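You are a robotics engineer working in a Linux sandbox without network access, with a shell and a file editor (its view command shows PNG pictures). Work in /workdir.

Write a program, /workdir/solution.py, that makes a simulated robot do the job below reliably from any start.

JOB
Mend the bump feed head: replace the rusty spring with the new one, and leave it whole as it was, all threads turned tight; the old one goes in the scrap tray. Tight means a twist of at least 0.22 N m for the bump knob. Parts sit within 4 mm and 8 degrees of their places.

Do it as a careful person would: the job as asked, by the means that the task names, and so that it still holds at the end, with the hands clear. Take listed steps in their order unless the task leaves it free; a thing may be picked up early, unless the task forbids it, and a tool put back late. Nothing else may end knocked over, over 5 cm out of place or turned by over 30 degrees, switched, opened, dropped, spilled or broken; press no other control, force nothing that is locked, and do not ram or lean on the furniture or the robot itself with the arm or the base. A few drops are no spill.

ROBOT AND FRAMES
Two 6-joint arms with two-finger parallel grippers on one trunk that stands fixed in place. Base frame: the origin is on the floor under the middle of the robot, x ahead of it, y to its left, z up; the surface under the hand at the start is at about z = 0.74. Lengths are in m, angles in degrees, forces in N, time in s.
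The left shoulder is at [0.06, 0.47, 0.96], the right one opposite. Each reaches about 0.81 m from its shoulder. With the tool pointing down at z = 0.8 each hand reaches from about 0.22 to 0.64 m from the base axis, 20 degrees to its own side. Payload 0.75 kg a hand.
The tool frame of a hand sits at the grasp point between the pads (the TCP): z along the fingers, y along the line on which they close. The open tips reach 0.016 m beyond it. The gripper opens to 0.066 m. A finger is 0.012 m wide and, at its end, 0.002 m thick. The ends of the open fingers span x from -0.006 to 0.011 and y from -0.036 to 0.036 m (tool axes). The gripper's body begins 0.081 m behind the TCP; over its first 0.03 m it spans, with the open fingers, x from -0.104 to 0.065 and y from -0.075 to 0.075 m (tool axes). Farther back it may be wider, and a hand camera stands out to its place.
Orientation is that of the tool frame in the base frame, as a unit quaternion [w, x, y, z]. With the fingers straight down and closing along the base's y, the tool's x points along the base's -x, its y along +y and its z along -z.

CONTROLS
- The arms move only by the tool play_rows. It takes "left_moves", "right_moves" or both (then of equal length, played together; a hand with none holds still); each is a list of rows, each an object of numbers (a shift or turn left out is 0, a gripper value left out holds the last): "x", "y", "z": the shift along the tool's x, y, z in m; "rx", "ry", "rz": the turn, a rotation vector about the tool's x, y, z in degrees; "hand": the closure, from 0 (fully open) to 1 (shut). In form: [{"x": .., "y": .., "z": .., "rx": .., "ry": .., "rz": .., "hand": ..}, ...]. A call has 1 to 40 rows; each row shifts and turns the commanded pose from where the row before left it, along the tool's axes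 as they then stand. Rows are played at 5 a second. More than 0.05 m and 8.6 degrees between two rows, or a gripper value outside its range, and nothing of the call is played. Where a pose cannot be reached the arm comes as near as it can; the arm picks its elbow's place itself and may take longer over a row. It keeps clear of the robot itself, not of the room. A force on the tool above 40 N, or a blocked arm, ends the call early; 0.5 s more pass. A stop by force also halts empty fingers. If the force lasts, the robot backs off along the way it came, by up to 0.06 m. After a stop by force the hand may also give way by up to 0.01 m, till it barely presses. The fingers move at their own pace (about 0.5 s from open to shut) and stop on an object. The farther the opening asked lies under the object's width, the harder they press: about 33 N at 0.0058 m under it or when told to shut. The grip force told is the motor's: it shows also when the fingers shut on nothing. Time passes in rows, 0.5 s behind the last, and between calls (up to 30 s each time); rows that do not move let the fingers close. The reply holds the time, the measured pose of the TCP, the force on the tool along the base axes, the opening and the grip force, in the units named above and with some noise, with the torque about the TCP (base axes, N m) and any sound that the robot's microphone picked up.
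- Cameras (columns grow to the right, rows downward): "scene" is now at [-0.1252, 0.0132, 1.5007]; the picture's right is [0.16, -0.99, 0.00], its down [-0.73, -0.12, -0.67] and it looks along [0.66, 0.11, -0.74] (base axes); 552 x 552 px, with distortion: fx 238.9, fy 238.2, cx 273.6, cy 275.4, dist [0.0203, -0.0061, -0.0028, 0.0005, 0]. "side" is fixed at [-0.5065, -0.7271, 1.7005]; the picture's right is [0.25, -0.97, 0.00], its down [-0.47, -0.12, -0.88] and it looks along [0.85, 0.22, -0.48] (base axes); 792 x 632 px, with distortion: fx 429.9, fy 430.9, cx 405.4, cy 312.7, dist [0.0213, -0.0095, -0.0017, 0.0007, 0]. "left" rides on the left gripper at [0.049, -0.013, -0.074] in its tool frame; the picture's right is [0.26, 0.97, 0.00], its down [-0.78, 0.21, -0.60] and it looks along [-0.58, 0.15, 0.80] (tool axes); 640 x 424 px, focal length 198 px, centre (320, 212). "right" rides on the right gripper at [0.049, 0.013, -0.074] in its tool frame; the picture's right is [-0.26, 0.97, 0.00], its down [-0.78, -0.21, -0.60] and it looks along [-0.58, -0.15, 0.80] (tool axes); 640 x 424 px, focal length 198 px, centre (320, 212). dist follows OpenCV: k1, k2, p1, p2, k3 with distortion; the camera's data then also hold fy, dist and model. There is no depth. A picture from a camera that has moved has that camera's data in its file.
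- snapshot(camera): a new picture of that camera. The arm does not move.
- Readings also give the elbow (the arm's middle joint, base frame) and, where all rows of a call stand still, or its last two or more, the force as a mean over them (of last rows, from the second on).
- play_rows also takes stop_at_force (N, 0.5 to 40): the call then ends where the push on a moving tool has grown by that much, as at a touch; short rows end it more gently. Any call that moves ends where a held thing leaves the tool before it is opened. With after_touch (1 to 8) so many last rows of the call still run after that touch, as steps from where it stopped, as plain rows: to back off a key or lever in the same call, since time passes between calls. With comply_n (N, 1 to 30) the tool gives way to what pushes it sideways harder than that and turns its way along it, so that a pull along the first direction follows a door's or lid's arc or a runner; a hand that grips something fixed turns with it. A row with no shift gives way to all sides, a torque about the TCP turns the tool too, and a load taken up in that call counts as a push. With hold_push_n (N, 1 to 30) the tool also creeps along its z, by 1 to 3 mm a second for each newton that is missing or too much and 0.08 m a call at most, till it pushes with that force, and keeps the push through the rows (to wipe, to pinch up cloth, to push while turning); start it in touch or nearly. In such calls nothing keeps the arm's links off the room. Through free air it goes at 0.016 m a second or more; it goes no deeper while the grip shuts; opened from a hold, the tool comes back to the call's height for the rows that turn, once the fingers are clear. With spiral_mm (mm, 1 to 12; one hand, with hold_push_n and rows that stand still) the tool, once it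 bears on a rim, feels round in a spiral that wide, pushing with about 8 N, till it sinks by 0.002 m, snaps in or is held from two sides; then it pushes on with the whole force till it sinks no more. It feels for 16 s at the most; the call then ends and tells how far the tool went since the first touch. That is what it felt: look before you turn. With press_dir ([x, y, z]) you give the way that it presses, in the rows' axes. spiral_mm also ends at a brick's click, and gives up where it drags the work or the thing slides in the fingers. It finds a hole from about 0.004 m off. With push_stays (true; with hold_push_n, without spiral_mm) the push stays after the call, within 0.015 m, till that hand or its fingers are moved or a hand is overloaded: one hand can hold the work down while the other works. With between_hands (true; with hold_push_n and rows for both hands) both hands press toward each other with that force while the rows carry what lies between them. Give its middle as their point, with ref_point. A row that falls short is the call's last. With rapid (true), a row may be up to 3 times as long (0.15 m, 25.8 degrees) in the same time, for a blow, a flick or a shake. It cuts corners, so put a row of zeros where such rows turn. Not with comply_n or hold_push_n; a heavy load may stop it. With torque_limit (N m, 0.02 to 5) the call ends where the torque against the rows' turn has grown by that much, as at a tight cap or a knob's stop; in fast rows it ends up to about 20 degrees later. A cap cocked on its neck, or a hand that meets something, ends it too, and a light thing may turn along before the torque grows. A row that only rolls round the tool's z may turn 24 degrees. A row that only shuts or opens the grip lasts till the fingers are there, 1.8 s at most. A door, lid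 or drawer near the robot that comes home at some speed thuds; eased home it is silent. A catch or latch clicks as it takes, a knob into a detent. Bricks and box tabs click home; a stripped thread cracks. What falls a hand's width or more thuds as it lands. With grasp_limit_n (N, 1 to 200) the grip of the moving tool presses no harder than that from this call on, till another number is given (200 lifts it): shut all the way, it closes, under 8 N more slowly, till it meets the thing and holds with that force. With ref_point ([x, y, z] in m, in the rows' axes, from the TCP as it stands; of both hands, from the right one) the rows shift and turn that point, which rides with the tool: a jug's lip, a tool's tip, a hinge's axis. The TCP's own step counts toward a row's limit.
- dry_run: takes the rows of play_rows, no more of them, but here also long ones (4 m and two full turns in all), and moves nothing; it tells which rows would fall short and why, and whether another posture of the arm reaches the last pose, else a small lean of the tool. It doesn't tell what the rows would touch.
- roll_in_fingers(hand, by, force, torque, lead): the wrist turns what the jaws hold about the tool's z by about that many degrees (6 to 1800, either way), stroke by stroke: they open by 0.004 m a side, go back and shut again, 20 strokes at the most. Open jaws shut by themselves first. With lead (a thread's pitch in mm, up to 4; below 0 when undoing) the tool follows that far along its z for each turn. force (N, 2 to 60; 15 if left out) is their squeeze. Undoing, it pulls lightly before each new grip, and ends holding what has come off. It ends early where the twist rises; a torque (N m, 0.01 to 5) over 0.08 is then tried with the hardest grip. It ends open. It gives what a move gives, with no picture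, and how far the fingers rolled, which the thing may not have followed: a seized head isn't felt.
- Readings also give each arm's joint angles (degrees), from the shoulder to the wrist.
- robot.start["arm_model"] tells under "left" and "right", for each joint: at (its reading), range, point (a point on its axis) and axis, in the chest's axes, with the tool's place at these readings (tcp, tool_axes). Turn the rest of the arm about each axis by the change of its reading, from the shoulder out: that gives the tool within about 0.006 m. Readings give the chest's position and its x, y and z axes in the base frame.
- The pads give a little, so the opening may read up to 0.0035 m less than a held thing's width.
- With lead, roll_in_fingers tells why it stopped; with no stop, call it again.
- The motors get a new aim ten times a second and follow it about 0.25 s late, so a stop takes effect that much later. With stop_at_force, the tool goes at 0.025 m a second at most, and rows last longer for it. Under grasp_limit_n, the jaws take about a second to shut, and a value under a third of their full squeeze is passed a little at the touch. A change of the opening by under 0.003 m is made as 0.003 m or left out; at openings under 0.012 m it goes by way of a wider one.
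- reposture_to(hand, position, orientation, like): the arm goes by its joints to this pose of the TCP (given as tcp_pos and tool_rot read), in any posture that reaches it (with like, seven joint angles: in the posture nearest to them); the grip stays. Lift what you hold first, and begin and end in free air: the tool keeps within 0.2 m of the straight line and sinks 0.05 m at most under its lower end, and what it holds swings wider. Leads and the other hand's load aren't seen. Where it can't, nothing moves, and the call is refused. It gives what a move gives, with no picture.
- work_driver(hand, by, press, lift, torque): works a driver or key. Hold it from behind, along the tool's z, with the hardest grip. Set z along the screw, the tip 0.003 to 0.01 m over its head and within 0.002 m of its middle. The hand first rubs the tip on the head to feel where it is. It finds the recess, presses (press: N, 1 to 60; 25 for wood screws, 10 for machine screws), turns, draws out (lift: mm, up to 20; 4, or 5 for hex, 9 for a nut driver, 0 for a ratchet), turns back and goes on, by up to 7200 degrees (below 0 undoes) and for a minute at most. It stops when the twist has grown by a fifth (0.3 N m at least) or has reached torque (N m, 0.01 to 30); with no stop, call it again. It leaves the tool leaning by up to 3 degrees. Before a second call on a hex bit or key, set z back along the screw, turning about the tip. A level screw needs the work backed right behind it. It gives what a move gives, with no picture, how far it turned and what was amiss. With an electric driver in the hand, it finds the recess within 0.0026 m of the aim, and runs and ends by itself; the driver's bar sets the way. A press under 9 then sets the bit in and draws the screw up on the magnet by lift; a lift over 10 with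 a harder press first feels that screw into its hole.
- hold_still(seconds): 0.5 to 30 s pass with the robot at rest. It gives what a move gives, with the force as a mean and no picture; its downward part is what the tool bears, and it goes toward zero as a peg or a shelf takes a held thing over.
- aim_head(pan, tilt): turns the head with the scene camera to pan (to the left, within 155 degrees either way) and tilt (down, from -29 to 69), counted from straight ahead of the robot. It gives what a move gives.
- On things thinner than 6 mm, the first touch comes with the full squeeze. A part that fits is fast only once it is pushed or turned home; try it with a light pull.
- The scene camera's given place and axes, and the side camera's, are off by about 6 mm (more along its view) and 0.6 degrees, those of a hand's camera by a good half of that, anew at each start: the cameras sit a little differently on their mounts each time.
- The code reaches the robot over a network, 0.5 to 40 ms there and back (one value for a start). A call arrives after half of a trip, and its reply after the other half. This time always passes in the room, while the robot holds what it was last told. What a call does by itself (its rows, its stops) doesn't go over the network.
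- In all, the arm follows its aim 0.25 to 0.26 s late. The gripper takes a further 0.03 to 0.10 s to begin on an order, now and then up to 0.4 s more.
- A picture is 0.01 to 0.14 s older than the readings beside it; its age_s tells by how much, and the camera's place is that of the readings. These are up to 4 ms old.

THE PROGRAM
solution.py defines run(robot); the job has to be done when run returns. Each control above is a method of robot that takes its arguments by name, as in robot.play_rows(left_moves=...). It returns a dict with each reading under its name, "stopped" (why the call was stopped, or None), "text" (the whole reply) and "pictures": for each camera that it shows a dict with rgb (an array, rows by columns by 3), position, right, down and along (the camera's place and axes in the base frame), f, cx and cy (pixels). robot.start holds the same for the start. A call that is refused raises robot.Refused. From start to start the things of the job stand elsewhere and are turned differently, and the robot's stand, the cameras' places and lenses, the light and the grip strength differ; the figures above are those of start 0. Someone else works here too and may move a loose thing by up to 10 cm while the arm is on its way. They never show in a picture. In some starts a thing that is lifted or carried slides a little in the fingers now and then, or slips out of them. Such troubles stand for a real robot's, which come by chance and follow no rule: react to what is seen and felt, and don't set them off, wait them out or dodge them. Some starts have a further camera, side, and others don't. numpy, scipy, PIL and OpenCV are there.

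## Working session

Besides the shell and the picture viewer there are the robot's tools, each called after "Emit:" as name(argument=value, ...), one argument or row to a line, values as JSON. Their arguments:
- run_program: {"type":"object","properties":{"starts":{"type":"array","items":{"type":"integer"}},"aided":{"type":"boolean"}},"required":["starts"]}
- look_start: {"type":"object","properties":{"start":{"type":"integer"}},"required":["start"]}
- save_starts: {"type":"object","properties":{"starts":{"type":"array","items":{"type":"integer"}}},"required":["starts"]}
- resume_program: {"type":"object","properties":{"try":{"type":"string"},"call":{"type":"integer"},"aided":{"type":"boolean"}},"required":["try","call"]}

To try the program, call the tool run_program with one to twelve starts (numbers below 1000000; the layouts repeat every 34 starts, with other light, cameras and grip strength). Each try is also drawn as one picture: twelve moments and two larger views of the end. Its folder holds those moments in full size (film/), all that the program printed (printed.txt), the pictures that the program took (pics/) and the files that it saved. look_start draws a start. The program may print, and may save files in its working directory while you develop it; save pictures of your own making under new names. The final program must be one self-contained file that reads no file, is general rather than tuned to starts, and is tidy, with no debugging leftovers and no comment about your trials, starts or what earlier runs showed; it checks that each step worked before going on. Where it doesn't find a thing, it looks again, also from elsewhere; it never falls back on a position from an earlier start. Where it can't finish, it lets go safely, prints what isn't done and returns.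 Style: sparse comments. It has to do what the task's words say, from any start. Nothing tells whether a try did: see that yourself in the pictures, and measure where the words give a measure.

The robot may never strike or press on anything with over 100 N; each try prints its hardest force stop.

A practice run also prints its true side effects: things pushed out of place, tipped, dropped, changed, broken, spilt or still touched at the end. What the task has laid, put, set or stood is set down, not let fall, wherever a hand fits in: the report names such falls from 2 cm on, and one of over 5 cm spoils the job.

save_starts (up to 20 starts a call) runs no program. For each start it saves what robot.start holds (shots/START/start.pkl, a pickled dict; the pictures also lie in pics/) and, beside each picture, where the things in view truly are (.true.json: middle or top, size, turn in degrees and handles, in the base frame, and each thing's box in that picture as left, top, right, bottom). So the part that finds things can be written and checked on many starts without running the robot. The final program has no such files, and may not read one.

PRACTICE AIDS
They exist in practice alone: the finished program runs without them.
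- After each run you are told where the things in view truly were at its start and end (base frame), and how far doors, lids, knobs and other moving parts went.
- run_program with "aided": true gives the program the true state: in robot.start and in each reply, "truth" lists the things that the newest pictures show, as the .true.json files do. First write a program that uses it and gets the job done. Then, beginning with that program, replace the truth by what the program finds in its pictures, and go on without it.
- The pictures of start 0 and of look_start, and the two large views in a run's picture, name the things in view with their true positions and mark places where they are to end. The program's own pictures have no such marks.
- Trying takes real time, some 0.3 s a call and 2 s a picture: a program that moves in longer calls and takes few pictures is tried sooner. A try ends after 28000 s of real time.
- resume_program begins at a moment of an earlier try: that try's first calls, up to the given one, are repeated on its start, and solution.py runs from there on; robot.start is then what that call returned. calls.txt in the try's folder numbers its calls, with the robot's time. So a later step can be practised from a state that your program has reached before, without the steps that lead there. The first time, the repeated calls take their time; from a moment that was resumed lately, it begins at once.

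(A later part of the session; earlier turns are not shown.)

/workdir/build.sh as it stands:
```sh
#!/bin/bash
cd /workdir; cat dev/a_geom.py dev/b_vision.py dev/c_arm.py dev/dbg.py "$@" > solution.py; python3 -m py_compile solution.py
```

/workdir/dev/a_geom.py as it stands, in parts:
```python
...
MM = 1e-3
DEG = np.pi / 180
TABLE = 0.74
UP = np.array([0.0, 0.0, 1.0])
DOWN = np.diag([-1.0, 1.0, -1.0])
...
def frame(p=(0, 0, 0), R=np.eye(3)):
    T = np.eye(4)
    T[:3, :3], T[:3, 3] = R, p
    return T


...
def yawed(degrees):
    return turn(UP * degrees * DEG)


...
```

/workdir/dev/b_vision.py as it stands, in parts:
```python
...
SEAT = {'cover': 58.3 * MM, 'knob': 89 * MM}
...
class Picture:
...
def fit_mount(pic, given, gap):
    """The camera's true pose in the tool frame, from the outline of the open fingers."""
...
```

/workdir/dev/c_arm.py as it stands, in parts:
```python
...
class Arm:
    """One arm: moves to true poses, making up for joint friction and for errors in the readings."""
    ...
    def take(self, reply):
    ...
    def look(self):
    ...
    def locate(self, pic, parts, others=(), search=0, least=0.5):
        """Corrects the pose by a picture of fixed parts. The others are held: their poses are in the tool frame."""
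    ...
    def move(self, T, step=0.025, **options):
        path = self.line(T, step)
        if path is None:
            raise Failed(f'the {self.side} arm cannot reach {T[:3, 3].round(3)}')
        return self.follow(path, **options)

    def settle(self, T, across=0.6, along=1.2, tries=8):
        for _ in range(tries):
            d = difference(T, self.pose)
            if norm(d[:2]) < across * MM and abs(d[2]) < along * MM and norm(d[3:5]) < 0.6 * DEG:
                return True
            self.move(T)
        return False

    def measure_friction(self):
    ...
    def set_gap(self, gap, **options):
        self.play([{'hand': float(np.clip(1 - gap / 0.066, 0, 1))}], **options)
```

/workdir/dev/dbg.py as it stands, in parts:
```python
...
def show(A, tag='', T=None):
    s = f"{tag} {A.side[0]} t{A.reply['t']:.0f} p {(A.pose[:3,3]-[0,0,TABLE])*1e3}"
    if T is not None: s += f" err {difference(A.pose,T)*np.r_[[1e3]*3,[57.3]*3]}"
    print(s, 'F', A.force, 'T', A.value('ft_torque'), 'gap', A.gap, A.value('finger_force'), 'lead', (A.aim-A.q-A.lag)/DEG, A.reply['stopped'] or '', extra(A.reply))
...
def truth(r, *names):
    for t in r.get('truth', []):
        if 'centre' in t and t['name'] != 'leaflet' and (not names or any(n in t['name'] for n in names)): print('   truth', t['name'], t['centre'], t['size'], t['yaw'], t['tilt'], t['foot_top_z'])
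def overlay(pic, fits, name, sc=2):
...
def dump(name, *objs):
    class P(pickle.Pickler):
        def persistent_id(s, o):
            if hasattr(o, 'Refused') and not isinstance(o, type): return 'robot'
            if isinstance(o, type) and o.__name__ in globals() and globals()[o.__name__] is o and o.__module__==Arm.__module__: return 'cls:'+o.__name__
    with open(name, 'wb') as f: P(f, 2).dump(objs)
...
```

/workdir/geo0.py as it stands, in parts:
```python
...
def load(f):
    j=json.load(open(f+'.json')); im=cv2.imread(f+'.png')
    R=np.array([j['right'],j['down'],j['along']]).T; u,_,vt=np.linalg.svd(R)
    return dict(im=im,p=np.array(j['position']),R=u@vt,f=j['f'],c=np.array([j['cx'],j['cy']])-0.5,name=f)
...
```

```bash
cd /workdir && cat dev/c_arm.py dev/dbg.py dev/ex4.py; cat runs/006_start0/printed.txt | head -80
```

```text
JOINTS = [0, 1, 3, 4, 5, 6]


class Kinematics:
    def __init__(self, start, side):
        model = start['arm_model'][side]
        chest = np.array(start['chest position'])
        self.zero = np.array(model['at'])[JOINTS] * DEG
        self.limits = np.array(model['range'])[JOINTS] * DEG
        self.points = np.array(model['point'])[JOINTS] + chest
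        self.axes = np.array(model['axis'])[JOINTS]
        self.axes /= norm(self.axes, axis=1)[:, None]
        self.tool = frame(model['tcp'] + chest, turn(rotvec(np.array(model['tool_axes']).T)))
        self.shoulder = self.points[1]

    def forward(self, q):
        """The tool's pose and the Jacobian."""
        T, axes, points = np.eye(4), [], []
        for point, axis, R in zip(self.points, self.axes, turn(self.axes * (q - self.zero)[:, None])):
            axes.append(T[:3, :3] @ axis)
            points.append(apply(T, point))
            T = T @ frame(point - R @ point, R)
        T = T @ self.tool
        return T, np.c_[np.cross(axes, T[:3, 3] - points), axes].T

    def solve(self, T, q):
        """Joint angles for pose T, starting from q, or None where it is out of reach."""
        low, high = (self.limits + [3 * DEG, -3 * DEG]).T
        low[2] = 12 * DEG
        for _ in range(40):
            now, J = self.forward(q)
            error = difference(T, now)
            if norm(error) < 1e-6:
                return q
            step = np.linalg.solve(J.T @ J + 1e-7 * np.eye(6), J.T @ error)
            q = np.clip(q + step * min(1, 0.4 / abs(step).max()), low, high)
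        return None


class Arm:
    """One arm: moves to true poses, making up for joint friction and for errors in the readings."""

    def __init__(self, robot, side):
        self.robot, self.side, self.reply = robot, side, robot.start
        self.kin = Kinematics(robot.start, side)
        self.take(robot.start)
        self.aim = self.q.copy()
        self.slack = np.array([0.35, 0.7, 0.6, 0.05, 0.1, 0.4]) * DEG
        self.lag = np.zeros(6)
        self.given_mount = self.mount = inverse(self.read) @ Picture(robot.start['pictures'][side]).given
        self.origin = np.array([0.4, 0.0, TABLE])
        sd = np.r_[[1.5 * DEG] * 6, [30 * MM] * 2, 3 * MM, 5 * DEG, [0.4 * MM] * 3, [0.2 * DEG] * 3,
                   [0.01] * 9, [3 * DEG] * 9]
        self.weights, self.doubt, self.offset = np.zeros(len(sd)), np.diag(sd ** 2), np.zeros(6)

    def take(self, reply):
        self.reply = reply
        w, x, y, z = self.value('tool_rot')
        self.read = frame(self.value('tcp_pos'), Rotation.from_quat([x, y, z, w]).as_matrix())
        q = np.array(self.value('joint angles'))[JOINTS] * DEG
        T, J = self.kin.forward(q)
        J, error = J[:3] / (0.1 * MM), (self.read[:3, 3] - T[:3, 3]) / (0.1 * MM)
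        self.q = q + np.linalg.solve(J.T @ J + np.eye(6) / (0.03 * DEG) ** 2, J.T @ error)
        self.read = frame(self.read[:3, 3], self.kin.forward(self.q)[0][:3, :3])
        self.gap, self.force = self.value('finger_gap'), np.array(self.value('contact_force'))

    def value(self, key):
        return self.reply[f'{self.side}_{key}']

    def basis(self, q):
        """How the error of the read pose depends on joint offsets, on the head's place and on the tool's."""
        T, J = self.kin.forward(q)
        arm, R = T[:3, 3] - self.origin, T[:3, :3]
        place = np.c_[np.eye(6)[:, :3], np.r_[np.cross(UP, arm), UP]]
        return np.c_[J, place, np.kron(np.eye(2), R), np.kron(np.eye(6), arm - 0.12 * UP)]

    def true_pose(self, q):
        return twisted(self.kin.forward(q)[0], self.basis(q) @ self.weights + self.offset)

    @property
    def pose(self):
        return self.true_pose(self.q)

    def joints_for(self, T, q=None):
        q = self.q if q is None else q
        for _ in range(3):
            q = self.kin.solve(twisted(T, -(self.basis(q) @ self.weights + self.offset)), q)
            if q is None:
                return None
        return q

    def look(self):
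        pic = Picture(self.robot.snapshot(camera=self.side)['pictures'][self.side])
        q = self.kin.solve(pic.given @ inverse(self.given_mount), self.q)
        pic.q = self.q if q is None else q
        pic.tool = self.true_pose(pic.q)
        pic.pose = pic.tool @ self.mount
        pic.hide_fingers(self.mount, self.gap)
        return pic

    def locate(self, pic, parts, others=(), search=0, least=0.5):
        """Corrects the pose by a picture of fixed parts. The others are held: their poses are in the tool frame."""
        B = self.basis(pic.q)
        prior = B @ self.doubt @ B.T + spread(0.5, 0.15)
        tool = twisted(self.kin.forward(pic.q)[0], B @ self.weights)
        pic.pose = tool @ self.mount
        fit = Fit(pic, lambda: pic.edges(parts, [(n, pic.pose @ inverse(self.mount) @ T) for n, T in others]),
                  tool[:3, 3], prior, search, (6, 4, 3, 2, 1.5, 1, 1) if search else (3, 2, 1.5, 1, 1))
        if fit.quality >= least:
            gain = self.doubt @ B.T @ np.linalg.inv(prior)
            self.weights = self.weights + gain @ fit.x
            self.doubt = self.doubt - gain @ (prior - fit.cov) @ gain.T
            self.offset = np.zeros(6)
            self.offset = difference(twisted(tool, fit.x), self.true_pose(pic.q))
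        pic.tool = self.true_pose(pic.q)
        pic.pose = pic.tool @ self.mount
        return fit

    def play(self, rows, **options):
        before = self.q
        self.take(self.robot.play_rows(**{self.side + '_moves': rows}, **options))
        return before

    def drive(self, aims, hand=None, **options):
        """Plays one row for each set of joint angles."""
        poses = [self.kin.forward(q)[0] for q in [self.aim, *aims]]
        rows = []
        for A, B in zip(poses, poses[1:]):
            D = inverse(A) @ B
            count = int(max(norm(D[:3, 3]) / 0.048, norm(rotvec(D[:3, :3])) / (8.4 * DEG))) + 1
            part = rotvec(D[:3, :3]) / count
            for i in range(count):
                values = np.r_[turn(-i * part) @ D[:3, 3] / count, part / DEG]
                rows.append(dict(zip(('x', 'y', 'z', 'rx', 'ry', 'rz'), map(float, values))))
                if hand is not None:
                    rows[-1]['hand'] = hand
        self.aim = aims[-1]
        for i in range(0, len(rows), 40):
            self.play(rows[i:i + 40], **options)
            if self.reply['stopped'] or 'out of reach' in self.reply['text']:
                self.aim = self.q + self.lag
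                return False
        return True

    def follow(self, path, **options):
        """Moves through joint angles, leading each joint by its friction in the way that it goes."""
        start, lead, aims = self.q, self.aim - self.q - self.lag, []
        lead = lead.clip(-self.slack, self.slack)
        least = np.array([0.025, 0.04, 0.05, 0.04, 0.04, 0.5]) * DEG
        for a, b in zip([start, *path], path):
            lead = np.where(abs(b - a) > least, np.sign(b - a) * self.slack, lead)
            aims.append(b + self.lag + lead)
        if not self.drive(aims, **options):
            return False
        last = path[-1] - (path[-2] if len(path) > 1 else start)
        moved = (abs(self.q - start) > 0.15 * DEG) & (last * (self.q - start) > 0) & (abs(last) > least)
        behind = self.aim - self.q
        self.lag = np.where(moved, 0.5 * (self.lag + behind - np.sign(last) * self.slack), self.lag)
        self.lag = self.lag.clip(behind - self.slack, behind + self.slack)
        return True

    def line(self, T, step=0.025):
        """Joint angles along the straight line to T, or None."""
        now, q, path = self.pose, self.q, []
        d = difference(T, now)
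        count = int(max(norm(d[:3]) / step, norm(d[3:]) / (7.5 * DEG))) + 1
        for i in range(1, count + 1):
            q = self.joints_for(twisted(now, d * i / count), q)
            if q is None:
                return None
            path.append(q)
        return path

    def move(self, T, step=0.025, **options):
        path = self.line(T, step)
        if path is None:
            raise Failed(f'the {self.side} arm cannot reach {T[:3, 3].round(3)}')
        return self.follow(path, **options)

    def settle(self, T, across=0.6, along=1.2, tries=8):
        for _ in range(tries):
            d = difference(T, self.pose)
            if norm(d[:2]) < across * MM and abs(d[2]) < along * MM and norm(d[3:5]) < 0.6 * DEG:
                return True
            self.move(T)
        return False

    def measure_friction(self):
        lags = []
        swing = np.array([2.5, -2.5, 4, 2, 2, 3]) * DEG
        centre = self.aim
        for a, b in ((0.5, 1), (0.5, 0), (-0.5, -1), (-0.5, 0)):
            self.drive([centre + swing * s for s in (a, (a + b) / 2, b)])
            lags.append(self.aim - self.q)
        self.slack = np.maximum(0.85 * (lags[3] - lags[1]) / 2 * np.sign(swing), 0.02 * DEG)
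        self.lag = (lags[3] + lags[1]) / 2

    def set_gap(self, gap, **options):
        self.play([{'hand': float(np.clip(1 - gap / 0.066, 0, 1))}], **options)


import pickle, os
np.set_printoptions(precision=2, suppress=True, linewidth=220)
def show(A, tag='', T=None):
    s = f"{tag} {A.side[0]} t{A.reply['t']:.0f} p {(A.pose[:3,3]-[0,0,TABLE])*1e3}"
    if T is not None: s += f" err {difference(A.pose,T)*np.r_[[1e3]*3,[57.3]*3]}"
    print(s, 'F', A.force, 'T', A.value('ft_torque'), 'gap', A.gap, A.value('finger_force'), 'lead', (A.aim-A.q-A.lag)/DEG, A.reply['stopped'] or '', extra(A.reply))
def extra(r):
    return [l for l in r['text'].split('\n') if not any(k in l for k in ('_tcp_pos','_tool_rot','_contact_force','_ft_torque','_finger_','_joint angles','_elbow','chest ','head pan','joints allow','_mean force')) and not l.startswith('t: ')] or ''
def truth(r, *names):
    for t in r.get('truth', []):
        if 'centre' in t and t['name'] != 'leaflet' and (not names or any(n in t['name'] for n in names)): print('   truth', t['name'], t['centre'], t['size'], t['yaw'], t['tilt'], t['foot_top_z'])
def overlay(pic, fits, name, sc=2):
    im = (255*(pic.rgb[:,:,::-1]/255.)**.75).astype(np.uint8)
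    im = cv2.resize(im, None, fx=sc, fy=sc, interpolation=cv2.INTER_CUBIC)
    cs,_ = cv2.findContours(cv2.resize(pic.hidden,None,fx=sc,fy=sc), cv2.RETR_LIST, cv2.CHAIN_APPROX_SIMPLE); cv2.drawContours(im, cs, -1, (255,0,255), 1)
    for f in fits:
        if not f.count: continue
        for u, h in zip(pic.project(f.points, twisted(f.start, f.x, f.about)), f.hits):
            cv2.circle(im, tuple((((u+.5)*sc-.5)*16).round().astype(int)), 14, (0,255,0) if h > .3 else (255,255,0), -1, cv2.LINE_AA, 4)
    cv2.imwrite(name, im)
def dump(name, *objs):
    class P(pickle.Pickler):
        def persistent_id(s, o):
            if hasattr(o, 'Refused') and not isinstance(o, type): return 'robot'
            if isinstance(o, type) and o.__name__ in globals() and globals()[o.__name__] is o and o.__module__==Arm.__module__: return 'cls:'+o.__name__
    with open(name, 'wb') as f: P(f, 2).dump(objs)
def restore(name, robot):
    class U(pickle.Unpickler):
        def persistent_load(s, k): return robot if k == 'robot' else globals()[k[4:]]
    return U(open(name, 'rb')).load()

def stack(H, names): return [('housing',H)]+[(n,H@frame(UP*SEAT[n])) for n in names]
def run(robot):
    print(os.getcwd(), os.path.exists('/workdir/NOTES.md'))
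    L, R = Arm(robot,'left'), Arm(robot,'right')
    c=[t for t in robot.start['truth'] if t['name']=='head cover'][0]['centre']
    H=frame([c[0],c[1],TABLE]); L.origin=H[:3,3]
    L.mount,q=fit_mount(Picture(robot.start['pictures']['left']),L.given_mount,L.gap); print(L.mount[:3,3]*1e3,q)
    R.move(frame([.3,-.3,1.0],DOWN))
    at=lambda z,x=0,y=0,yaw=-45: frame(H[:3,3]+np.array([x,y,z])*MM,yawed(yaw)@DOWN)
    L.move(at(190,-20,20)); show(L,'go',at(190,-20,20))
    L.measure_friction(); print('slack',L.slack/DEG,'lag',L.lag/DEG)
    for i,T in enumerate([at(170,-20,20),at(150,0,0,0),at(150,0,0,-90),at(140)]):
        L.move(T); show(L,'go',T)
        pic=L.look(); f=L.locate(pic,stack(H,['cover','knob']),search=25 if i==0 else 0); print(f.quality,f.count,f.x*np.r_[[1e3]*3,[57.3]*3],L.offset*np.r_[[1e3]*3,[57.3]*3]); overlay(pic,[f],f'o{i}.png')
    for z in (140,135,130,125,120,125,130,140,160):
        for k in range(4):
            L.move(at(z)); show(L,f'z{z}',at(z))
    for x,y in ((1,0),(-1,0),(0,2),(-3,0),(10,10),(0,0)):
        for k in range(4):
            L.move(at(140,x,y)); show(L,f'xy{x},{y}',at(140,x,y))
    pic=L.look(); f=L.locate(pic,stack(H,['cover','knob'])); print(f.quality,f.count,f.x*np.r_[[1e3]*3,[57.3]*3])
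    dump('state.pkl',L,R,H)
/workdir/runs/006_start0 True
[ 47.67 -15.51 -68.19] 0.94383705
go l t4 p [400.56 100.3  187.88] err [ 0.56  0.3  -2.12  0.31  0.13  0.25] F [-8.1  8.4 -1.4] T [0.07, 0.04, 0.05] gap 0.066 0.1 lead [-0.34  0.52 -0.5   0.05 -0.1  -0.4 ]  
slack [0.31 0.62 0.31 0.03 0.13 0.47] lag [-0.02 -0.63  0.22  0.01 -0.22  0.1 ]
go l t10 p [400.41  99.81 170.27] err [ 0.41 -0.19  0.27  0.08  0.18  0.22] F [ 8.8 -9.1 -0.7] T [0.09, 0.05, -0.1] gap 0.066 0.0 lead [ 0.31 -0.62  0.31 -0.03 -0.13  0.39]  
0.7375302 361 [ 2.29  0.27 -0.39  2.51 -1.9  -2.2 ] [-0.   -0.    0.01  0.02 -0.02 -0.  ]
go l t12 p [419.09  80.39 150.59] err [-0.91  0.39  0.59 -0.02  0.01  0.01] F [-8.6  8.2  0.8] T [0.09, -0.01, -0.14] gap 0.066 0.2 lead [-0.31  0.62 -0.31  0.02 -0.03  0.45]  
0.77710706 294 [ 0.35 -0.68 -0.18  0.21 -0.07 -0.09] [ 0.12 -0.17 -0.08  0.05 -0.02 -0.03]
go l t15 p [421.15  78.39 149.83] err [ 1.15 -1.61 -0.17 -0.2  -0.3   0.11] F [-5.1  3.9 -0.2] T [0.07, 0.07, 0.08] gap 0.066 0.1 lead [-0.31  0.44 -0.02  0.03  0.13 -0.47]  
0.7964237 302 [-0.14  0.62 -0.15 -0.06  0.01  0.1 ] [-0.06  0.23 -0.07 -0.01  0.01  0.05]
go l t17 p [420.42  78.99 139.92] err [ 0.42 -1.01 -0.08 -0.21  0.08 -0.21] F [-2.9  2.6  1.8] T [-0.05, -0.04, -0.09] gap 0.066 0.2 lead [-0.28  0.55  0.31 -0.03 -0.13  0.47]  
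0.7671715 281 [-0.13 -0.05  0.09 -0.04 -0.07 -0.04] [-0.07 -0.04  0.05 -0.02 -0.04 -0.02]
z140 l t18 p [419.42  80.12 137.96] err [-0.58  0.12 -2.04  0.09  0.17  0.27] F [ 8.3 -9.4 -0.9] T [-0.01, 0.04, -0.11] gap 0.066 0.1 lead [-0.29 -0.62  0.25 -0.03  0.13  0.21]  
z140 l t18 p [419.98  80.85 139.95] err [-0.02  0.85 -0.05  0.16 -0.04  0.23] F [ 5.  -5.9 -2.7] T [0.03, 0.11, -0.08] gap 0.066 0.1 lead [-0.28 -0.59 -0.31  0.03  0.1  -0.05]  
z140 l t19 p [420.62  80.06 141.04] err [ 0.62  0.06  1.04 -0.1  -0.27  0.23] F [-0.9  0.3  1.5] T [0.08, 0.01, 0.09] gap 0.066 0.1 lead [-0.28  0.62 -0.31  0.03  0.13 -0.31]  
z140 l t20 p [419.93  80.81 140.96] err [-0.07  0.81  0.96  0.12 -0.07  0.23] F [-8.2  6.5  0.8] T [-0.02, -0.1, 0.1] gap 0.066 0.1 lead [-0.27  0.62 -0.31  0.03  0.08 -0.47]  
z135 l t20 p [420.85  79.44 136.42] err [ 0.85 -0.56  1.42 -0.17 -0.21  0.26] F [ 2.1 -2.1  2.8] T [0.09, -0.01, 0.06] gap 0.066 0.1 lead [-0.26  0.62  0.31  0.03 -0.1  -0.47]  
z135 l t21 p [419.92  79.73 134.36] err [-0.08 -0.27 -0.64 -0.02  0.07 -0.22] F [ 1.3 -1.6  3.1] T [0.1, -0.01, 0.12] gap 0.066 0.1 lead [-0.26  0.58  0.31 -0.03  0.13 -0.23]  
z135 l t22 p [419.15  80.22 134.61] err [-0.85  0.22 -0.39  0.06  0.27 -0.29] F [ 5.2 -6.6 -0.8] T [-0.07, 0.0, 0.03] gap 0.066 0.1 lead [-0.25 -0.62  0.3  -0.03 -0.06  0.11]  
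z135 l t23 p [420.08  81.26 134.51] err [ 0.08  1.26 -0.49  0.32  0.09 -0.24] F [ 5.9 -6.2 -1.5] T [0.06, 0.09, -0.05] gap 0.066 0.0 lead [-0.21 -0.62  0.31  0.03 -0.13  0.35]  
z130 l t23 p [420.88  79.03 130.89] err [ 0.88 -0.97  0.89 -0.26 -0.16 -0.  ] F [ 1.1 -0.8  2.3] T [0.09, 0.08, -0.06] gap 0.066 0.0 lead [ 0.31  0.62  0.31  0.   -0.07  0.39]  
z130 l t24 p [419.62  79.84 128.74] err [-0.38 -0.16 -1.26 -0.1   0.12  0.02] F [ 1.9 -1.9  3.3] T [-0.03, -0.12, -0.06] gap 0.066 0.1 lead [ 0.31  0.57  0.23 -0.03  0.13  0.43]  
z130 l t25 p [418.47  81.82 127.76] err [-1.53  1.82 -2.24  0.42  0.34  0.05] F [ 0.2 -0.3 -3.6] T [-0.04, -0.05, -0.09] gap 0.066 0.1 lead [ 0.31 -0.62 -0.31 -0.02  0.07  0.37]  
z130 l t26 p [420.22  80.05 129.68] err [ 0.22  0.05 -0.32 -0.06 -0.1   0.06] F [ 0.9 -0.2 -2.9] T [0.03, -0.04, -0.05] gap 0.066 0.0 lead [ 0.31 -0.58 -0.31  0.02 -0.02  0.31]  
z125 l t26 p [420.78  78.95 127.92] err [ 0.78 -1.05  2.92 -0.26 -0.27  0.03] F [-0.5 -0.5  2.5] T [0.13, 0.01, 0.02] gap 0.066 0.1 lead [ 0.29  0.62  0.31  0.03 -0.13  0.25]  
z125 l t27 p [419.07  80.01 123.31] err [-0.93  0.01 -1.69  0.1   0.31  0.1 ] F [-4.   4.3  1.6] T [0.01, -0.08, 0.1] gap 0.066 0.0 lead [ 0.28  0.53  0.31 -0.03 -0.13  0.19]  
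z125 l t28 p [419.31  79.9  123.22] err [-0.69 -0.1  -1.78  0.1   0.2   0.05] F [ 4.6 -3.7 -1.4] T [-0.05, 0.06, 0.07] gap 0.066 0.0 lead [ 0.25 -0.62  0.3  -0.03 -0.13  0.13]  
z125 l t28 p [419.42  79.98 123.45] err [-0.58 -0.02 -1.55  0.14  0.22  0.06] F [ 4.7 -5.2 -2.1] T [-0.1, 0.0, 0.06] gap 0.066 0.1 lead [-0.31 -0.62  0.31 -0.03 -0.13  0.07]  
z120 l t29 p [421.33  79.21 121.03] err [ 1.33 -0.79  1.03 -0.24 -0.51 -0.04] F [ 0.9 -1.5  1.2] T [-0.03, 0.06, 0.09] gap 0.066 0.0 lead [-0.31  0.62  0.28  0.03  0.09  0.02]  
z120 l t30 p [420.1   80.69 121.15] err [ 0.1   0.69  1.15  0.11 -0.07  0.03] F [-8.3  7.4 -0.6] T [-0.05, -0.12, 0.06] gap 0.066 0.0 lead [-0.3   0.62 -0.31  0.03  0.06 -0.04]  
z120 l t30 p [420.87  79.53 121.22] err [ 0.87 -0.47  1.22  0.07 -0.1  -0.09] F [-8.5  8.2 -0.2] T [-0.06, -0.12, 0.05] gap 0.066 0.1 lead [-0.31  0.57  0.15  0.03 -0.13 -0.  ]  
z120 l t31 p [421.52  77.84 121.1 ] err [ 1.52 -2.16  1.1  -0.59 -0.06  0.17] F [ 5.7 -6.  -0.5] T [0.07, -0.02, 0.01] gap 0.066 0.1 lead [-0.22 -0.62  0.31 -0.03 -0.06  0.04]  
z125 l t32 p [420.94  81.31 123.47] err [ 0.94  1.31 -1.53  0.19 -0.12 -0.02] F [  9.1 -10.   -1.4] T [-0.05, -0.11, 0.01] gap 0.066 0.0 lead [ 0.31 -0.62  0.23  0.03  0.13  0.08]  
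z125 l t33 p [419.67  80.73 124.75] err [-0.33  0.73 -0.25  0.13 -0.05 -0.1 ] F [ 5.6 -5.  -2.7] T [0.12, 0.0, -0.01] gap 0.066 0.1 lead [ 0.3  -0.57 -0.31  0.03  0.13  0.12]  
z125 l t33 p [418.85  80.11 125.86] err [-1.15  0.11  0.86 -0.05  0.3   0.05] F [-7.9  7.8 -1.1] T [0.01, -0.1, 0.04] gap 0.066 0.0 lead [ 0.31  0.62 -0.31 -0.03  0.01  0.16]  
z125 l t34 p [420.97  78.55 126.51] err [ 0.97 -1.45  1.51 -0.34 -0.34 -0.08] F [-3.8  4.1  1.3] T [0.05, 0.08, 0.05] gap 0.066 0.0 lead [ 0.27  0.62 -0.17 -0.02 -0.    0.2 ]  
z130 l t35 p [419.94  80.04 128.56] err [-0.06  0.04 -1.44  0.23  0.05 -0.12] F [ 2.2 -1.2 -2.8] T [0.01, 0.05, -0.09] gap 0.066 0.1 lead [-0.31 -0.62 -0.24  0.03  0.07  0.24]  
z130 l t36 p [420.04  79.77 130.35] err [ 0.04 -0.23  0.35 -0.14 -0.17 -0.07] F [ 4.9 -6.3 -1.6] T [-0.04, -0.07, -0.05] gap 0.066 0.1 lead [-0.31 -0.55  0.21  0.03  0.    0.28]  
z130 l t36 p [420.11  79.83 130.42] err [ 0.11 -0.17  0.42 -0.2  -0.11 -0.01] F [-1.2  1.5  0.3] T [0.08, 0.05, -0.05] gap 0.066 0.0 lead [-0.3   0.62 -0.31 -0.03  0.13  0.32]  
z130 l t37 p [419.23  80.89 130.4 ] err [-0.77  0.89  0.4   0.12  0.18 -0.  ] F [-7.4  8.3 -0.6] T [-0.01, -0.09, -0.04] gap 0.066 0.1 lead [-0.27  0.62 -0.31 -0.03  0.04  0.36]  
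z140 l t38 p [419.86  80.68 138.04] err [-0.14  0.68 -1.96  0.44  0.35  0.07] F [-1.2 -0.1 -3.9] T [-0.09, -0.02, -0.08] gap 0.066 0.0 lead [-0.25 -0.62 -0.12  0.01 -0.13  0.3 ]  
z140 l t38 p [421.5   79.52 142.09] err [ 1.5  -0.48  2.09 -0.11 -0.29  0.16] F [  9.6 -10.4  -1.3] T [0.07, 0.08, 0.0] gap 0.066 0.1 lead [-0.22 -0.61  0.31  0.03 -0.13  0.14]  
z140 l t39 p [420.31  79.58 140.65] err [ 0.31 -0.42  0.65 -0.26 -0.04  0.24] F [10.1 -9.8 -0.7] T [0.11, 0.04, 0.07] gap 0.066 0.0 lead [ 0.31 -0.52  0.29 -0.03 -0.05 -0.02]  
z140 l t40 p [418.89  81.16 139.23] err [-1.11  1.16 -0.77  0.19  0.25 -0.11] F [-2.6  2.2  0.9] T [-0.1, -0.02, 0.09] gap 0.066 0.0 lead [ 0.31  0.62 -0.   -0.03  0.08  0.12]  
z160 l t41 p [419.07  80.33 157.87] err [-0.93  0.33 -2.13  0.25  0.32 -0.15] F [ 0.4 -0.4 -3.5] T [-0.06, -0.04, 0.04] gap 0.066 0.1 lead [ 0.29 -0.62 -0.31 -0.03  0.05  0.26]  
z160 l t41 p [419.74  79.99 160.43] err [-0.26 -0.01  0.43  0.02  0.1  -0.13] F [ 0.3 -0.6 -5. ] T [0.08, 0.04, -0.04] gap 0.066 0.1 lead [-0.31 -0.62 -0.21 -0.03 -0.13  0.4 ]  
z160 l t42 p [421.47  79.18 162.66] err [ 1.47 -0.82  2.66 -0.38 -0.54 -0.16] F [ 4.5 -4.7 -1.9] T [-0.05, -0.03, -0.05] gap 0.066 0.0 lead [-0.31 -0.34  0.31  0.03  0.05  0.47]  
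z160 l t43 p [419.59  80.78 161.32] err [-0.41  0.78  1.32 -0.07 -0.01 -0.09] F [-2.4  2.4  1.1] T [-0.06, -0.13, -0.07] gap 0.066 0.0 lead [-0.27  0.62  0.02  0.01  0.13  0.47]  
xy1,0 l t44 p [421.36  79.36 142.35] err [ 0.36 -0.64  2.35 -0.3  -0.46  0.14] F [ 0.8 -1.2  2.8] T [0.04, 0.09, -0.07] gap 0.066 0.1 lead [-0.31  0.62  0.19  0.03  0.06  0.23]  
xy1,0 l t44 p [419.83  81.49 137.65] err [-1.17  1.49 -2.35  0.32  0.37  0.29] F [-9.7  9.2 -1.2] T [0.0, -0.09, -0.06] gap 0.066 0.1 lead [-0.28  0.58 -0.31  0.    0.08 -0.01]  
xy1,0 l t45 p [422.17  79.71 141.29] err [ 1.17 -0.29  1.29  0.06 -0.13  0.23] F [-1.6  2.6 -2.9] T [0.04, 0.08, 0.01] gap 0.066 0.0 lead [ 0.31 -0.62 -0.07  0.03 -0.13 -0.25]  
xy1,0 l t46 p [421.97  77.89 141.48] err [ 0.97 -2.11  1.48 -0.35 -0.25  0.1 ] F [ 4.2 -4.4 -1.3] T [0.0, -0.09, 0.11] gap 0.066 0.1 lead [ 0.26 -0.62  0.31  0.01 -0.1  -0.39]  
xy-1,0 l t46 p [419.34  80.91 136.29] err [ 0.34  0.91 -3.71  0.1   0.16 -0.19] F [11.7 -9.8 -0.4] T [0.06, 0.08, 0.13] gap 0.066 0.1 lead [ 0.31 -0.62  0.18 -0.03  0.04 -0.07]  
xy-1,0 l t47 p [417.93  80.18 139.19] err [-1.07  0.18 -0.81  0.42  0.21 -0.38] F [ 3.4 -2.8 -4.1] T [0.01, 0.06, -0.07] gap 0.066 0.1 lead [ 0.25 -0.62 -0.2   0.03 -0.1   0.15]  
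xy-1,0 l t48 p [418.72  79.11 140.75] err [-0.28 -0.89  0.75 -0.15 -0.31 -0.29] F [  9.5 -10.6  -0.4] T [0.09, 0.02, -0.04] gap 0.066 0.1 lead [-0.31 -0.53  0.21  0.03  0.04  0.27]  
xy-1,0 l t49 p [418.95  79.67 140.93] err [-0.05 -0.33  0.93 -0.34 -0.12  0.14] F [-1.3  1.   0.7] T [0.1, 0.01, -0.03] gap 0.066 0.1 lead [-0.3   0.62 -0.31 -0.03  0.13  0.19]  
xy0,2 l t49 p [420.21  82.68 140.78] err [ 0.21  0.68  0.78 -0.04  0.19  0.48] F [-2.5  2.3  0.8] T [0.12, 0.0, 0.04] gap 0.066 0.0 lead [-0.25  0.62 -0.25 -0.03  0.03 -0.12]  
xy0,2 l t50 p [420.31  82.33 140.66] err [ 0.31  0.33  0.66  0.16 -0.17  0.21] F [-1.5  3.1  0.7] T [-0.06, -0.04, 0.08] gap 0.066 0.1 lead [ 0.29  0.62  0.31  0.03 -0.13 -0.43]  
xy0,2 l t51 p [419.35  81.65 139.7 ] err [-0.65 -0.35 -0.3  -0.02  0.18 -0.17] F [-5.9  4.3  1. ] T [0.0, -0.09, 0.09] gap 0.066 0.0 lead [-0.31  0.56  0.31 -0.03 -0.13 -0.24]  
xy0,2 l t52 p [420.13  81.87 139.39] err [ 0.13 -0.13 -0.61 -0.11  0.11 -0.09] F [ 7.7 -9.5 -0.8] T [0.06, 0.11, 0.1] gap 0.066 0.1 lead [-0.25 -0.62  0.31 -0.03 -0.1  -0.04]  
xy-3,0 l t52 p [418.43  81.64 139.02] err [ 1.43  1.64 -0.98 -0.01  0.18  0.05] F [10.7 -9.3 -1.5] T [0.02, 0.07, -0.07] gap 0.066 0.0 lead [ 0.31 -0.62  0.29 -0.03 -0.1   0.47]  
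xy-3,0 l t53 p [416.94  80.18 139.06] err [-0.06  0.18 -0.94 -0.05  0.16  0.02] F [ 6.9 -6.3 -2.1] T [-0.14, -0.02, -0.08] gap 0.066 0.2 lead [ 0.31 -0.62  0.23 -0.03 -0.03  0.47]  
xy-3,0 l t54 p [415.88  79.99 139.78] err [-1.12 -0.01 -0.22  0.34 -0.15  0.01] F [ 1.1 -0.6 -4.3] T [-0.11, -0.05, -0.11] gap 0.066 0.1 lead [ 0.2  -0.59 -0.31  0.03  0.04  0.15]  
xy-3,0 l t54 p [415.97  78.94 140.23] err [-1.03 -1.06  0.23 -0.01 -0.05  0.24] F [ 2.5 -1.8 -4.6] T [0.13, 0.02, -0.01] gap 0.066 0.1 lead [-0.31 -0.57 -0.31  0.03 -0.11 -0.27]  
xy10,10 l t55 p [430.9   92.35 141.11] err [ 0.9   2.35  1.11 -0.05 -0.08  0.43] F [-7.2  7.1 -1.1] T [-0.07, 0.01, 0.12] gap 0.066 0.0 lead [-0.19  0.62 -0.31  0.03  0.13 -0.47]  
xy10,10 l t56 p [429.65  89.63 141.65] err [-0.35 -0.37  1.65  0.03 -0.16  0.05] F [-9.1  8.8 -0.6] T [-0.09, -0.03, 0.11] gap 0.066 0.0 lead [ 0.26  0.62 -0.29  0.03  0.08 -0.47]  
xy10,10 l t57 p [430.28  88.68 140.06] err [ 0.28 -1.32  0.06 -0.01 -0.19 -0.36] F [-5.8  5.5  0.2] T [0.11, 0.08, 0.06] gap 0.066 0.0 lead [-0.31  0.55 -0.02  0.03 -0.11 -0.26]  
xy10,10 l t57 p [430.92  88.13 140.13] err [ 0.92 -1.87  0.13 -0.3  -0.19 -0.33] F [ 4.9 -6.8 -1.4] T [-0.04, -0.08, 0.01] gap 0.066 0.0 lead [-0.31 -0.62  0.31 -0.    0.08  0.04]  
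xy0,0 l t58 p [419.23  79.18 139.43] err [-0.77 -0.82 -0.57 -0.05  0.04 -0.02] F [ 6.2 -5.5 -1.6] T [-0.09, -0.08, -0.09] gap 0.066 0.1 lead [ 0.27 -0.62  0.29 -0.03  0.13  0.44]  
xy0,0 l t59 p [419.36  81.55 139.55] err [-0.64  1.55 -0.45  0.3   0.36  0.36] F [ 4.6 -4.3 -2.3] T [0.04, 0.11, -0.06] gap 0.066 0.1 lead [-0.27 -0.62  0.27 -0.03 -0.07  0.18]  
xy0,0 l t60 p [420.5   80.59 139.58] err [ 0.5   0.59 -0.42 -0.03  0.06  0.38] F [ 5.5 -5.4 -1.7] T [0.09, 0.04, 0.09] gap 0.066 0.0 lead [ 0.31 -0.62  0.22 -0.03 -0.1  -0.08]  
xy0,0 l t60 p [420.3   79.83 142.16] err [ 0.3  -0.17  2.16  0.05 -0.    0.05] F [-2.1  1.8 -3.5] T [-0.12, -0.01, 0.11] gap 0.066 0.0 lead [ 0.31 -0.6  -0.12  0.   -0.09 -0.14]  
0.7699954 282 [-0.08 -0.1  -0.04  0.02 -0.05  0.02]
```

```bash
cd /workdir && cat mk.py zoom.py summ.py && ls runs/006_start0 runs/006_start0/pics v && python3 mk.py v/m.png 2 0.6 runs/006_start0/o0.png runs/006_start0/o1.png runs/006_start0/o2.png runs/006_start0/o3.png; python3 -c "
import json
for t in json.load(open('shots/0/pics/000_scene.true.json')) if isinstance(json.load(open('shots/0/pics/000_scene.true.json')),list) else json.load(open('shots/0/pics/000_scene.true.json')).items(): print(t)
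"
```

```text
import sys,cv2,numpy as np,os
# usage: mk.py out ncols scale [crop=x0,y0,x1,y1] [rot] files...
out,nc,sc=sys.argv[1],int(sys.argv[2]),float(sys.argv[3])
fs=sys.argv[4:]; crop=None; rot=False
while fs[0].startswith('crop=') or fs[0]=='rot':
    if fs[0]=='rot': rot=True
    else: crop=[int(a) for a in fs[0][5:].split(',')]
    fs=fs[1:]
ims=[]
for f in fs:
    im=cv2.imread(f)
    if crop: im=im[crop[1]:crop[3],crop[0]:crop[2]]
    if rot: im=im[::-1,::-1].copy()
    im=cv2.resize(im,None,fx=sc,fy=sc,interpolation=cv2.INTER_CUBIC if sc>1 else cv2.INTER_AREA)
    cv2.putText(im,os.path.basename(f)[:-4],(4,16),0,0.55,(0,255,255),2)
    ims.append(im)
H=max(i.shape[0] for i in ims); W=max(i.shape[1] for i in ims)
ims=[cv2.copyMakeBorder(i,0,H-i.shape[0],0,W-i.shape[1],cv2.BORDER_CONSTANT) for i in ims]
while len(ims)%nc: ims.append(np.zeros_like(ims[0]))
cv2.imwrite(out,np.vstack([np.hstack(ims[i:i+nc]) for i in range(0,len(ims),nc)]))
import sys,cv2,numpy as np
# zoom.py out scale gamma file:x0,y0,x1,y1 ...
out,sc,g=sys.argv[1],float(sys.argv[2]),float(sys.argv[3]); ims=[]
for a in sys.argv[4:]:
    f,c=a.split(':'); x0,y0,x1,y1=map(int,c.split(','))
    im=cv2.imread(f)[y0:y1,x0:x1]
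    im=(255*(im/255.)**g).astype(np.uint8)
    im=cv2.resize(im,None,fx=sc,fy=sc,interpolation=cv2.INTER_CUBIC)
    for x in range((x0+19)//20*20,x1,20): cv2.putText(im,str(x),(int((x-x0+.5)*sc)-10,22),0,0.35,(0,255,255),1); cv2.line(im,(int((x-x0+.5)*sc),0),(int((x-x0+.5)*sc),8),(0,255,255))
    for y in range((y0+19)//20*20,y1,20): cv2.putText(im,str(y),(10,int((y-y0+.5)*sc)+4),0,0.35,(0,255,255),1); cv2.line(im,(0,int((y-y0+.5)*sc)),(8,int((y-y0+.5)*sc)),(0,255,255))
    ims.append(im)
H=max(i.shape[0] for i in ims)
cv2.imwrite(out,np.hstack([cv2.copyMakeBorder(i,0,H-i.shape[0],0,4,cv2.BORDER_CONSTANT) for i in ims]))
import json,pickle,glob,os,sys
for s in range(34):
    T={}
    for f in sorted(glob.glob(f'shots/{s}/pics/*.true.json')):
        for t in json.load(open(f))['things']:
            if 'centre' in t: T[t['name']]=t
    d=pickle.load(open(f'shots/{s}/start.pkl','rb'))
    print(s,list(d['pictures']),d['left_tcp_pos'],d['right_tcp_pos'],d.get('head pan, tilt'), d.get('chest position'))
    for n,t in T.items(): print('     ',n,t['centre'],t['size'],t['yaw'],t['tilt'],t['foot_top_z'])
runs/006_start0:
calls.txt
film
film.png
o0.png
o1.png
o2.png
o3.png
pics
printed.txt
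solution.py
state.pkl

runs/006_start0/pics:
000_left.json
000_left.png
000_right.json
000_right.png
000_scene.json
000_scene.png
000_side.json
000_side.png
009_left.json
009_left.png
012_left.json
012_left.png
014_left.json
014_left.png
017_left.json
017_left.png
086_left.json
086_left.png

v:
a.png
b.png
g0.png
g1.png
g2.png
g3.png
g4.png
g5.png
g6.png
m_scene0.png
m_scene1.png
m_scene2.png
('time_s', 0.0)
('things', [{'name': 'new spring', 'centre': [0.308, 0.045, 0.753], 'size': [0.024, 0.024, 0.026], 'yaw': 14.0, 'tilt': 0, 'foot_top_z': [0.74, 0.766], 'box': [278, 321, 285, 330]}, {'name': 'head cover', 'centre': [0.42, 0.08, 0.812], 'size': [0.109, 0.109, 0.027], 'yaw': -90.0, 'tilt': 0, 'foot_top_z': [0.798, 0.825], 'box': [262, 279, 291, 304]}, {'name': 'bump knob', 'centre': [0.42, 0.08, 0.841], 'size': [0.046, 0.046, 0.023], 'yaw': -90.0, 'tilt': 0, 'foot_top_z': [0.829, 0.852], 'box': [271, 279, 284, 292]}, {'name': 'scrap tray', 'top': [0.44, -0.17, 0.744], 'size': [0.12, 0.09], 'yaw': -90.0}, {'name': 'scrap tray', 'centre': [0.44, -0.17, 0.751], 'size': [0.13, 0.1, 0.022], 'yaw': -90.0, 'tilt': 0, 'foot_top_z': [0.74, 0.762], 'box': [324, 291, 360, 318]}, {'name': 'leaflet', 'centre': [0.634, 0.032, 0.873], 'size': [0.42, 0.193, 0.265], 'yaw': -99.0, 'tilt': 0, 'foot_top_z': [0.74, 1.005], 'box': [243, 197, 356, 292]}])
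```

View /workdir/v/m.png

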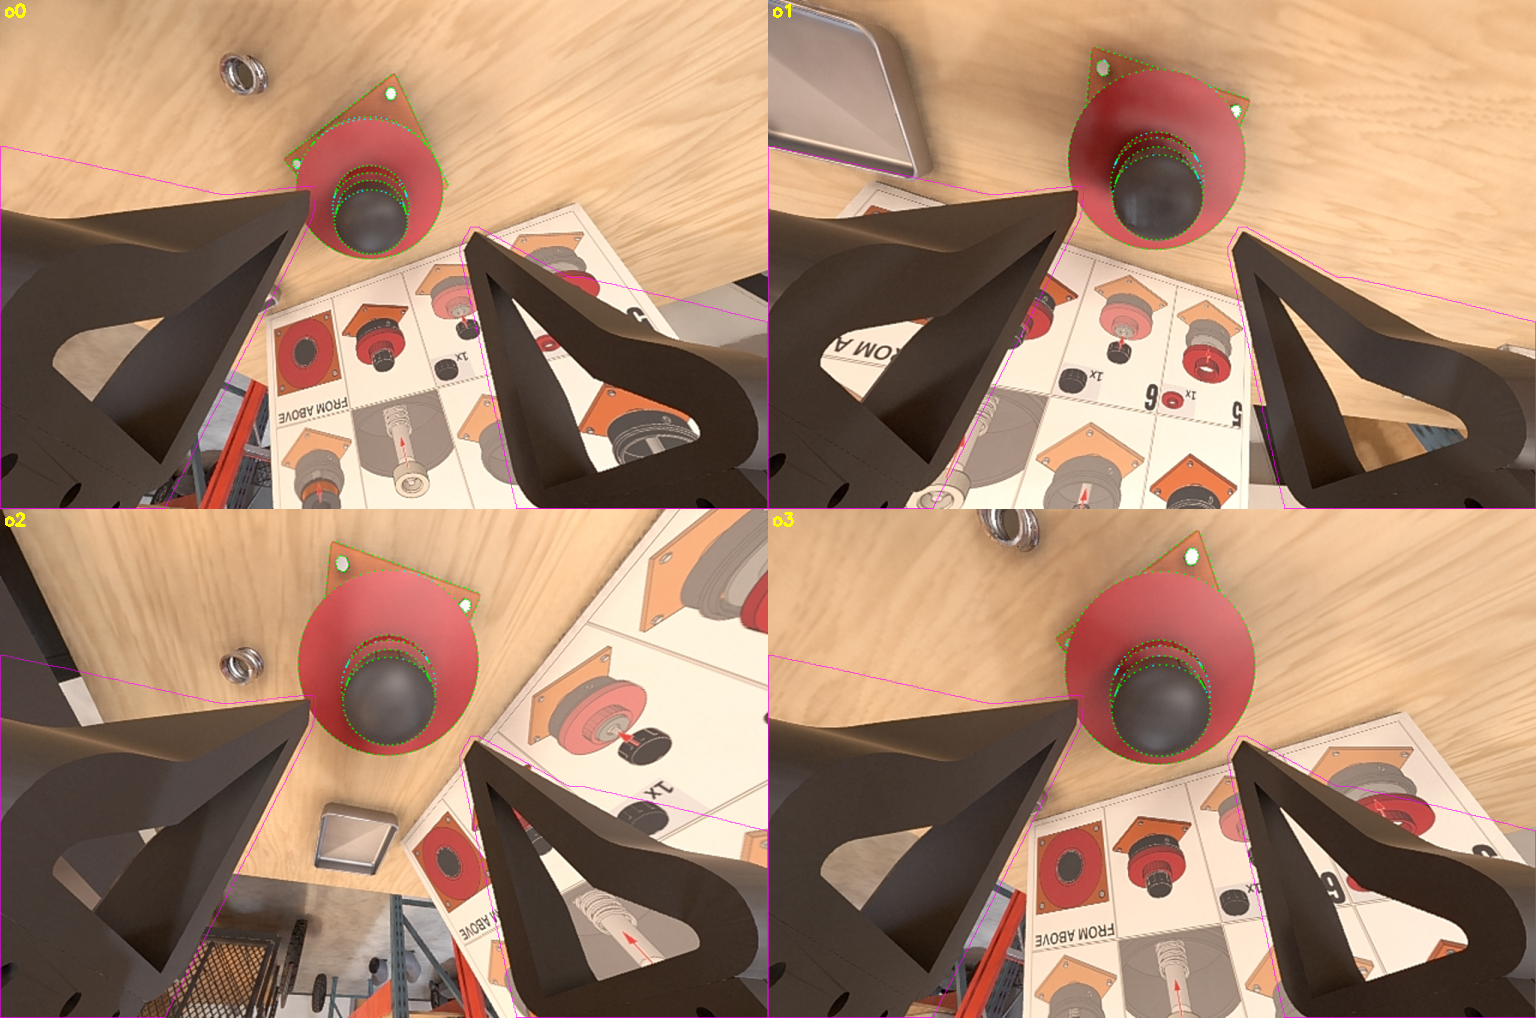

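View /workdir/start0/pics/000_scene.png

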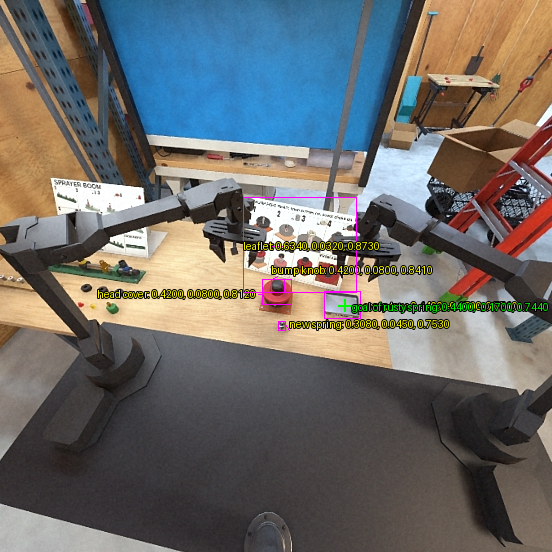

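```bash
cd /workdir && cat > dev/ex5.py <<'EOF'

def stack(H, names): return [('housing',H)]+[(n,H@frame(UP*SEAT[n])) for n in names]
def run(robot):
    L, R = Arm(robot,'left'), Arm(robot,'right')
    c=[t for t in robot.start['truth'] if t['name']=='head cover'][0]['centre']
    H=frame([c[0],c[1],TABLE]); L.origin=H[:3,3]
    L.mount,q=fit_mount(Picture(robot.start['pictures']['left']),L.given_mount,L.gap); print(L.mount[:3,3]*1e3,q)
    R.move(frame([.3,-.3,1.0],DOWN))
    at=lambda z,x=0,y=0,yaw=-45: frame(H[:3,3]+np.array([x,y,z])*MM,yawed(yaw)@DOWN)
    L.move(at(190,-20,20)); show(L,'go',at(190,-20,20))
    L.measure_friction(); print('slack',L.slack/DEG,'lag',L.lag/DEG)
    for i,T in enumerate([at(170,-20,20),at(150,0,0,0),at(150,0,0,-90),at(140)]):
        L.move(T); show(L,'go',T)
        pic=L.look(); f=L.locate(pic,stack(H,['cover','knob']),search=25 if i==0 else 0); print(f.quality,f.count,f.x*np.r_[[1e3]*3,[57.3]*3])
    L.move(at(120)); L.move(at(107)); print(L.settle(at(107),0.7,1.2)); show(L,'grasp',at(107))
    pic=L.look(); f=L.locate(pic,stack(H,['cover','knob'])); print(f.quality,f.count,f.x*np.r_[[1e3]*3,[57.3]*3]); overlay(pic,[f],'o0.png')
    L.set_gap(0.054); show(L,'gap',at(107))
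    dump('state0.pkl',L,R,H)
    for k in range(3):
        r=robot.roll_in_fingers(hand='left',by=-360,force=30,lead=-1.5,torque=1.0)
        print(r['text']); print({k:v for k,v in r.items() if k not in ('text','pictures','truth') and not k.startswith('right')})
        L.take(r); show(L,'roll',at(107))
        s=robot.snapshot(camera='left'); truth(s)
EOF
./build.sh dev/ex5.py
```

```text
(no output)
```

Emit:
run_program(
  starts=[0],
  aided=true,
)

```text
start 0: the program ran to its end; ended at 59 s after 30 calls; force stops 0; side effects: th cover is still touched; th knob is still touched; picture: runs/007_start0/film.png
truly, at the start (base frame, m): new spring middle [0.308, 0.045, 0.753], turned 14.0 degrees; head cover middle [0.42, 0.08, 0.812], turned -90.0 degrees; bump knob middle [0.42, 0.08, 0.841], turned -90.0 degrees; scrap tray top [0.44, -0.17, 0.744], turned -90.0 degrees; scrap tray middle [0.44, -0.17, 0.751], turned -90.0 degrees; leaflet middle [0.634, 0.032, 0.873], turned -99.0 degrees
truly, at the end (base frame, m): new spring middle [0.308, 0.045, 0.753], turned 14.0 degrees; head cover middle [0.419, 0.08, 0.812], turned -88.0 degrees; bump knob middle [0.42, 0.08, 0.841], turned 57.0 degrees; scrap tray top [0.44, -0.17, 0.744], turned -90.0 degrees; leaflet middle [0.634, 0.032, 0.873], turned -99.0 degrees; scrap tray middle [0.44, -0.17, 0.751], turned -90.0 degrees
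th new spring [0.308, 0.045, 0.753] [0.024, 0.024, 0.026] 14.0 0 [0.74, 0.766]
   truth head cover [0.419, 0.08, 0.812] [0.109, 0.109, 0.027] -88.0 1 [0.798, 0.826]
   truth bump knob [0.42, 0.08, 0.841] [0.046, 0.046, 0.023] 57.0 0 [0.83, 0.853]
   truth scrap tray [0.44, -0.17, 0.751] [0.13, 0.1, 0.022] -90.0 0 [0.74, 0.762]
t: 59.4
left_tcp_pos: [0.4199, 0.083, 0.8428]
left_tool_rot: [0.039, 0.909, -0.414, 0.01]
left_contact_force: [2.5, -5.3, 3.3]
left_mean force: [3.8, -5.67, 3.25]
left_ft_torque: [0.15, 0.04, -0.08]
left_finger_gap: 0.046
left_finger_force: 32.5
left_joint angles: [45.7, 40.3, 0.0, 70.9, 4.1, 66.2, 175.1]
left_elbow: [0.2273, 0.2989, 1.1501]
right_tcp_pos: [0.2974, -0.3032, 1.0003]
right_tool_rot: [0.001, 0.001, 1.0, 0.003]
right_contact_force: [0.6, 0.6, 0.6]
right_mean force: [0.35, 0.13, 0.03]
right_ft_torque: [0.02, 0.0, -0.03]
right_finger_gap: 0.066
right_finger_force: 0.1
right_joint angles: [34.9, -11.9, 0.0, 114.5, 0.3, 77.1, 34.8]
right_elbow: [0.0569, -0.4719, 1.2662]
chest position: [-0.0002, -0.0001, 0.9599]
chest axes: [[1.0, 0.0, 0.0001], [0.0, 1.0, 0.0], [-0.0001, 0.0, 1.0]]
head pan, tilt: [9.2, 47.9]
fingers rolled: 0.0
strokes: 0
stopped: the jaws are shut, and hold nothing
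{'stopped': 'the jaws are shut, and hold nothing', 't': 59.4, 'left_tcp_pos': [0.4199, 0.083, 0.8428], 'left_tool_rot': [0.039, 0.909, -0.414, 0.01], 'left_contact_force': [2.5, -5.3, 3.3], 'left_mean force': [3.8, -5.67, 3.25], 'left_ft_torque': [0.15, 0.04, -0.08], 'left_finger_gap': 0.046, 'left_finger_force': 32.5, 'left_joint angles': [45.7, 40.3, 0.0, 70.9, 4.1, 66.2, 175.1], 'left_elbow': [0.2273, 0.2989, 1.1501], 'chest position': [-0.0002, -0.0001, 0.9599], 'chest axes': [[1.0, 0.0, 0.0001], [0.0, 1.0, 0.0], [-0.0001, 0.0, 1.0]], 'head pan, tilt': [9.2, 47.9], 'fingers rolled': 0.0, 'strokes': 0}
roll l t59 p [421.08  82.51 101.06] err [  1.08   2.51  -5.94  -1.07   2.95 173.3 ] F [ 2.5 -5.3  3.3] T [0.15, 0.04, -0.08] gap 0.046 32.5 lead [   0.26    0.91   -3.71   -0.93    4.11 -172.1 ] the jaws are shut, and hold nothing ['fingers rolled: 0.0', 'strokes: 0', 'stopped: the jaws are shut, and hold nothing']
   truth new spring [0.308, 0.045, 0.753] [0.024, 0.024, 0.026] 14.0 0 [0.74, 0.766]
   truth head cover [0.419, 0.08, 0.812] [0.109, 0.109, 0.027] -88.0 1 [0.798, 0.826]
   truth bump knob [0.42, 0.08, 0.841] [0.046, 0.046, 0.023] 57.0 0 [0.83, 0.853]
   truth scrap tray [0.44, -0.17, 0.751] [0.13, 0.1, 0.022] -90.0 0 [0.74, 0.762]
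```

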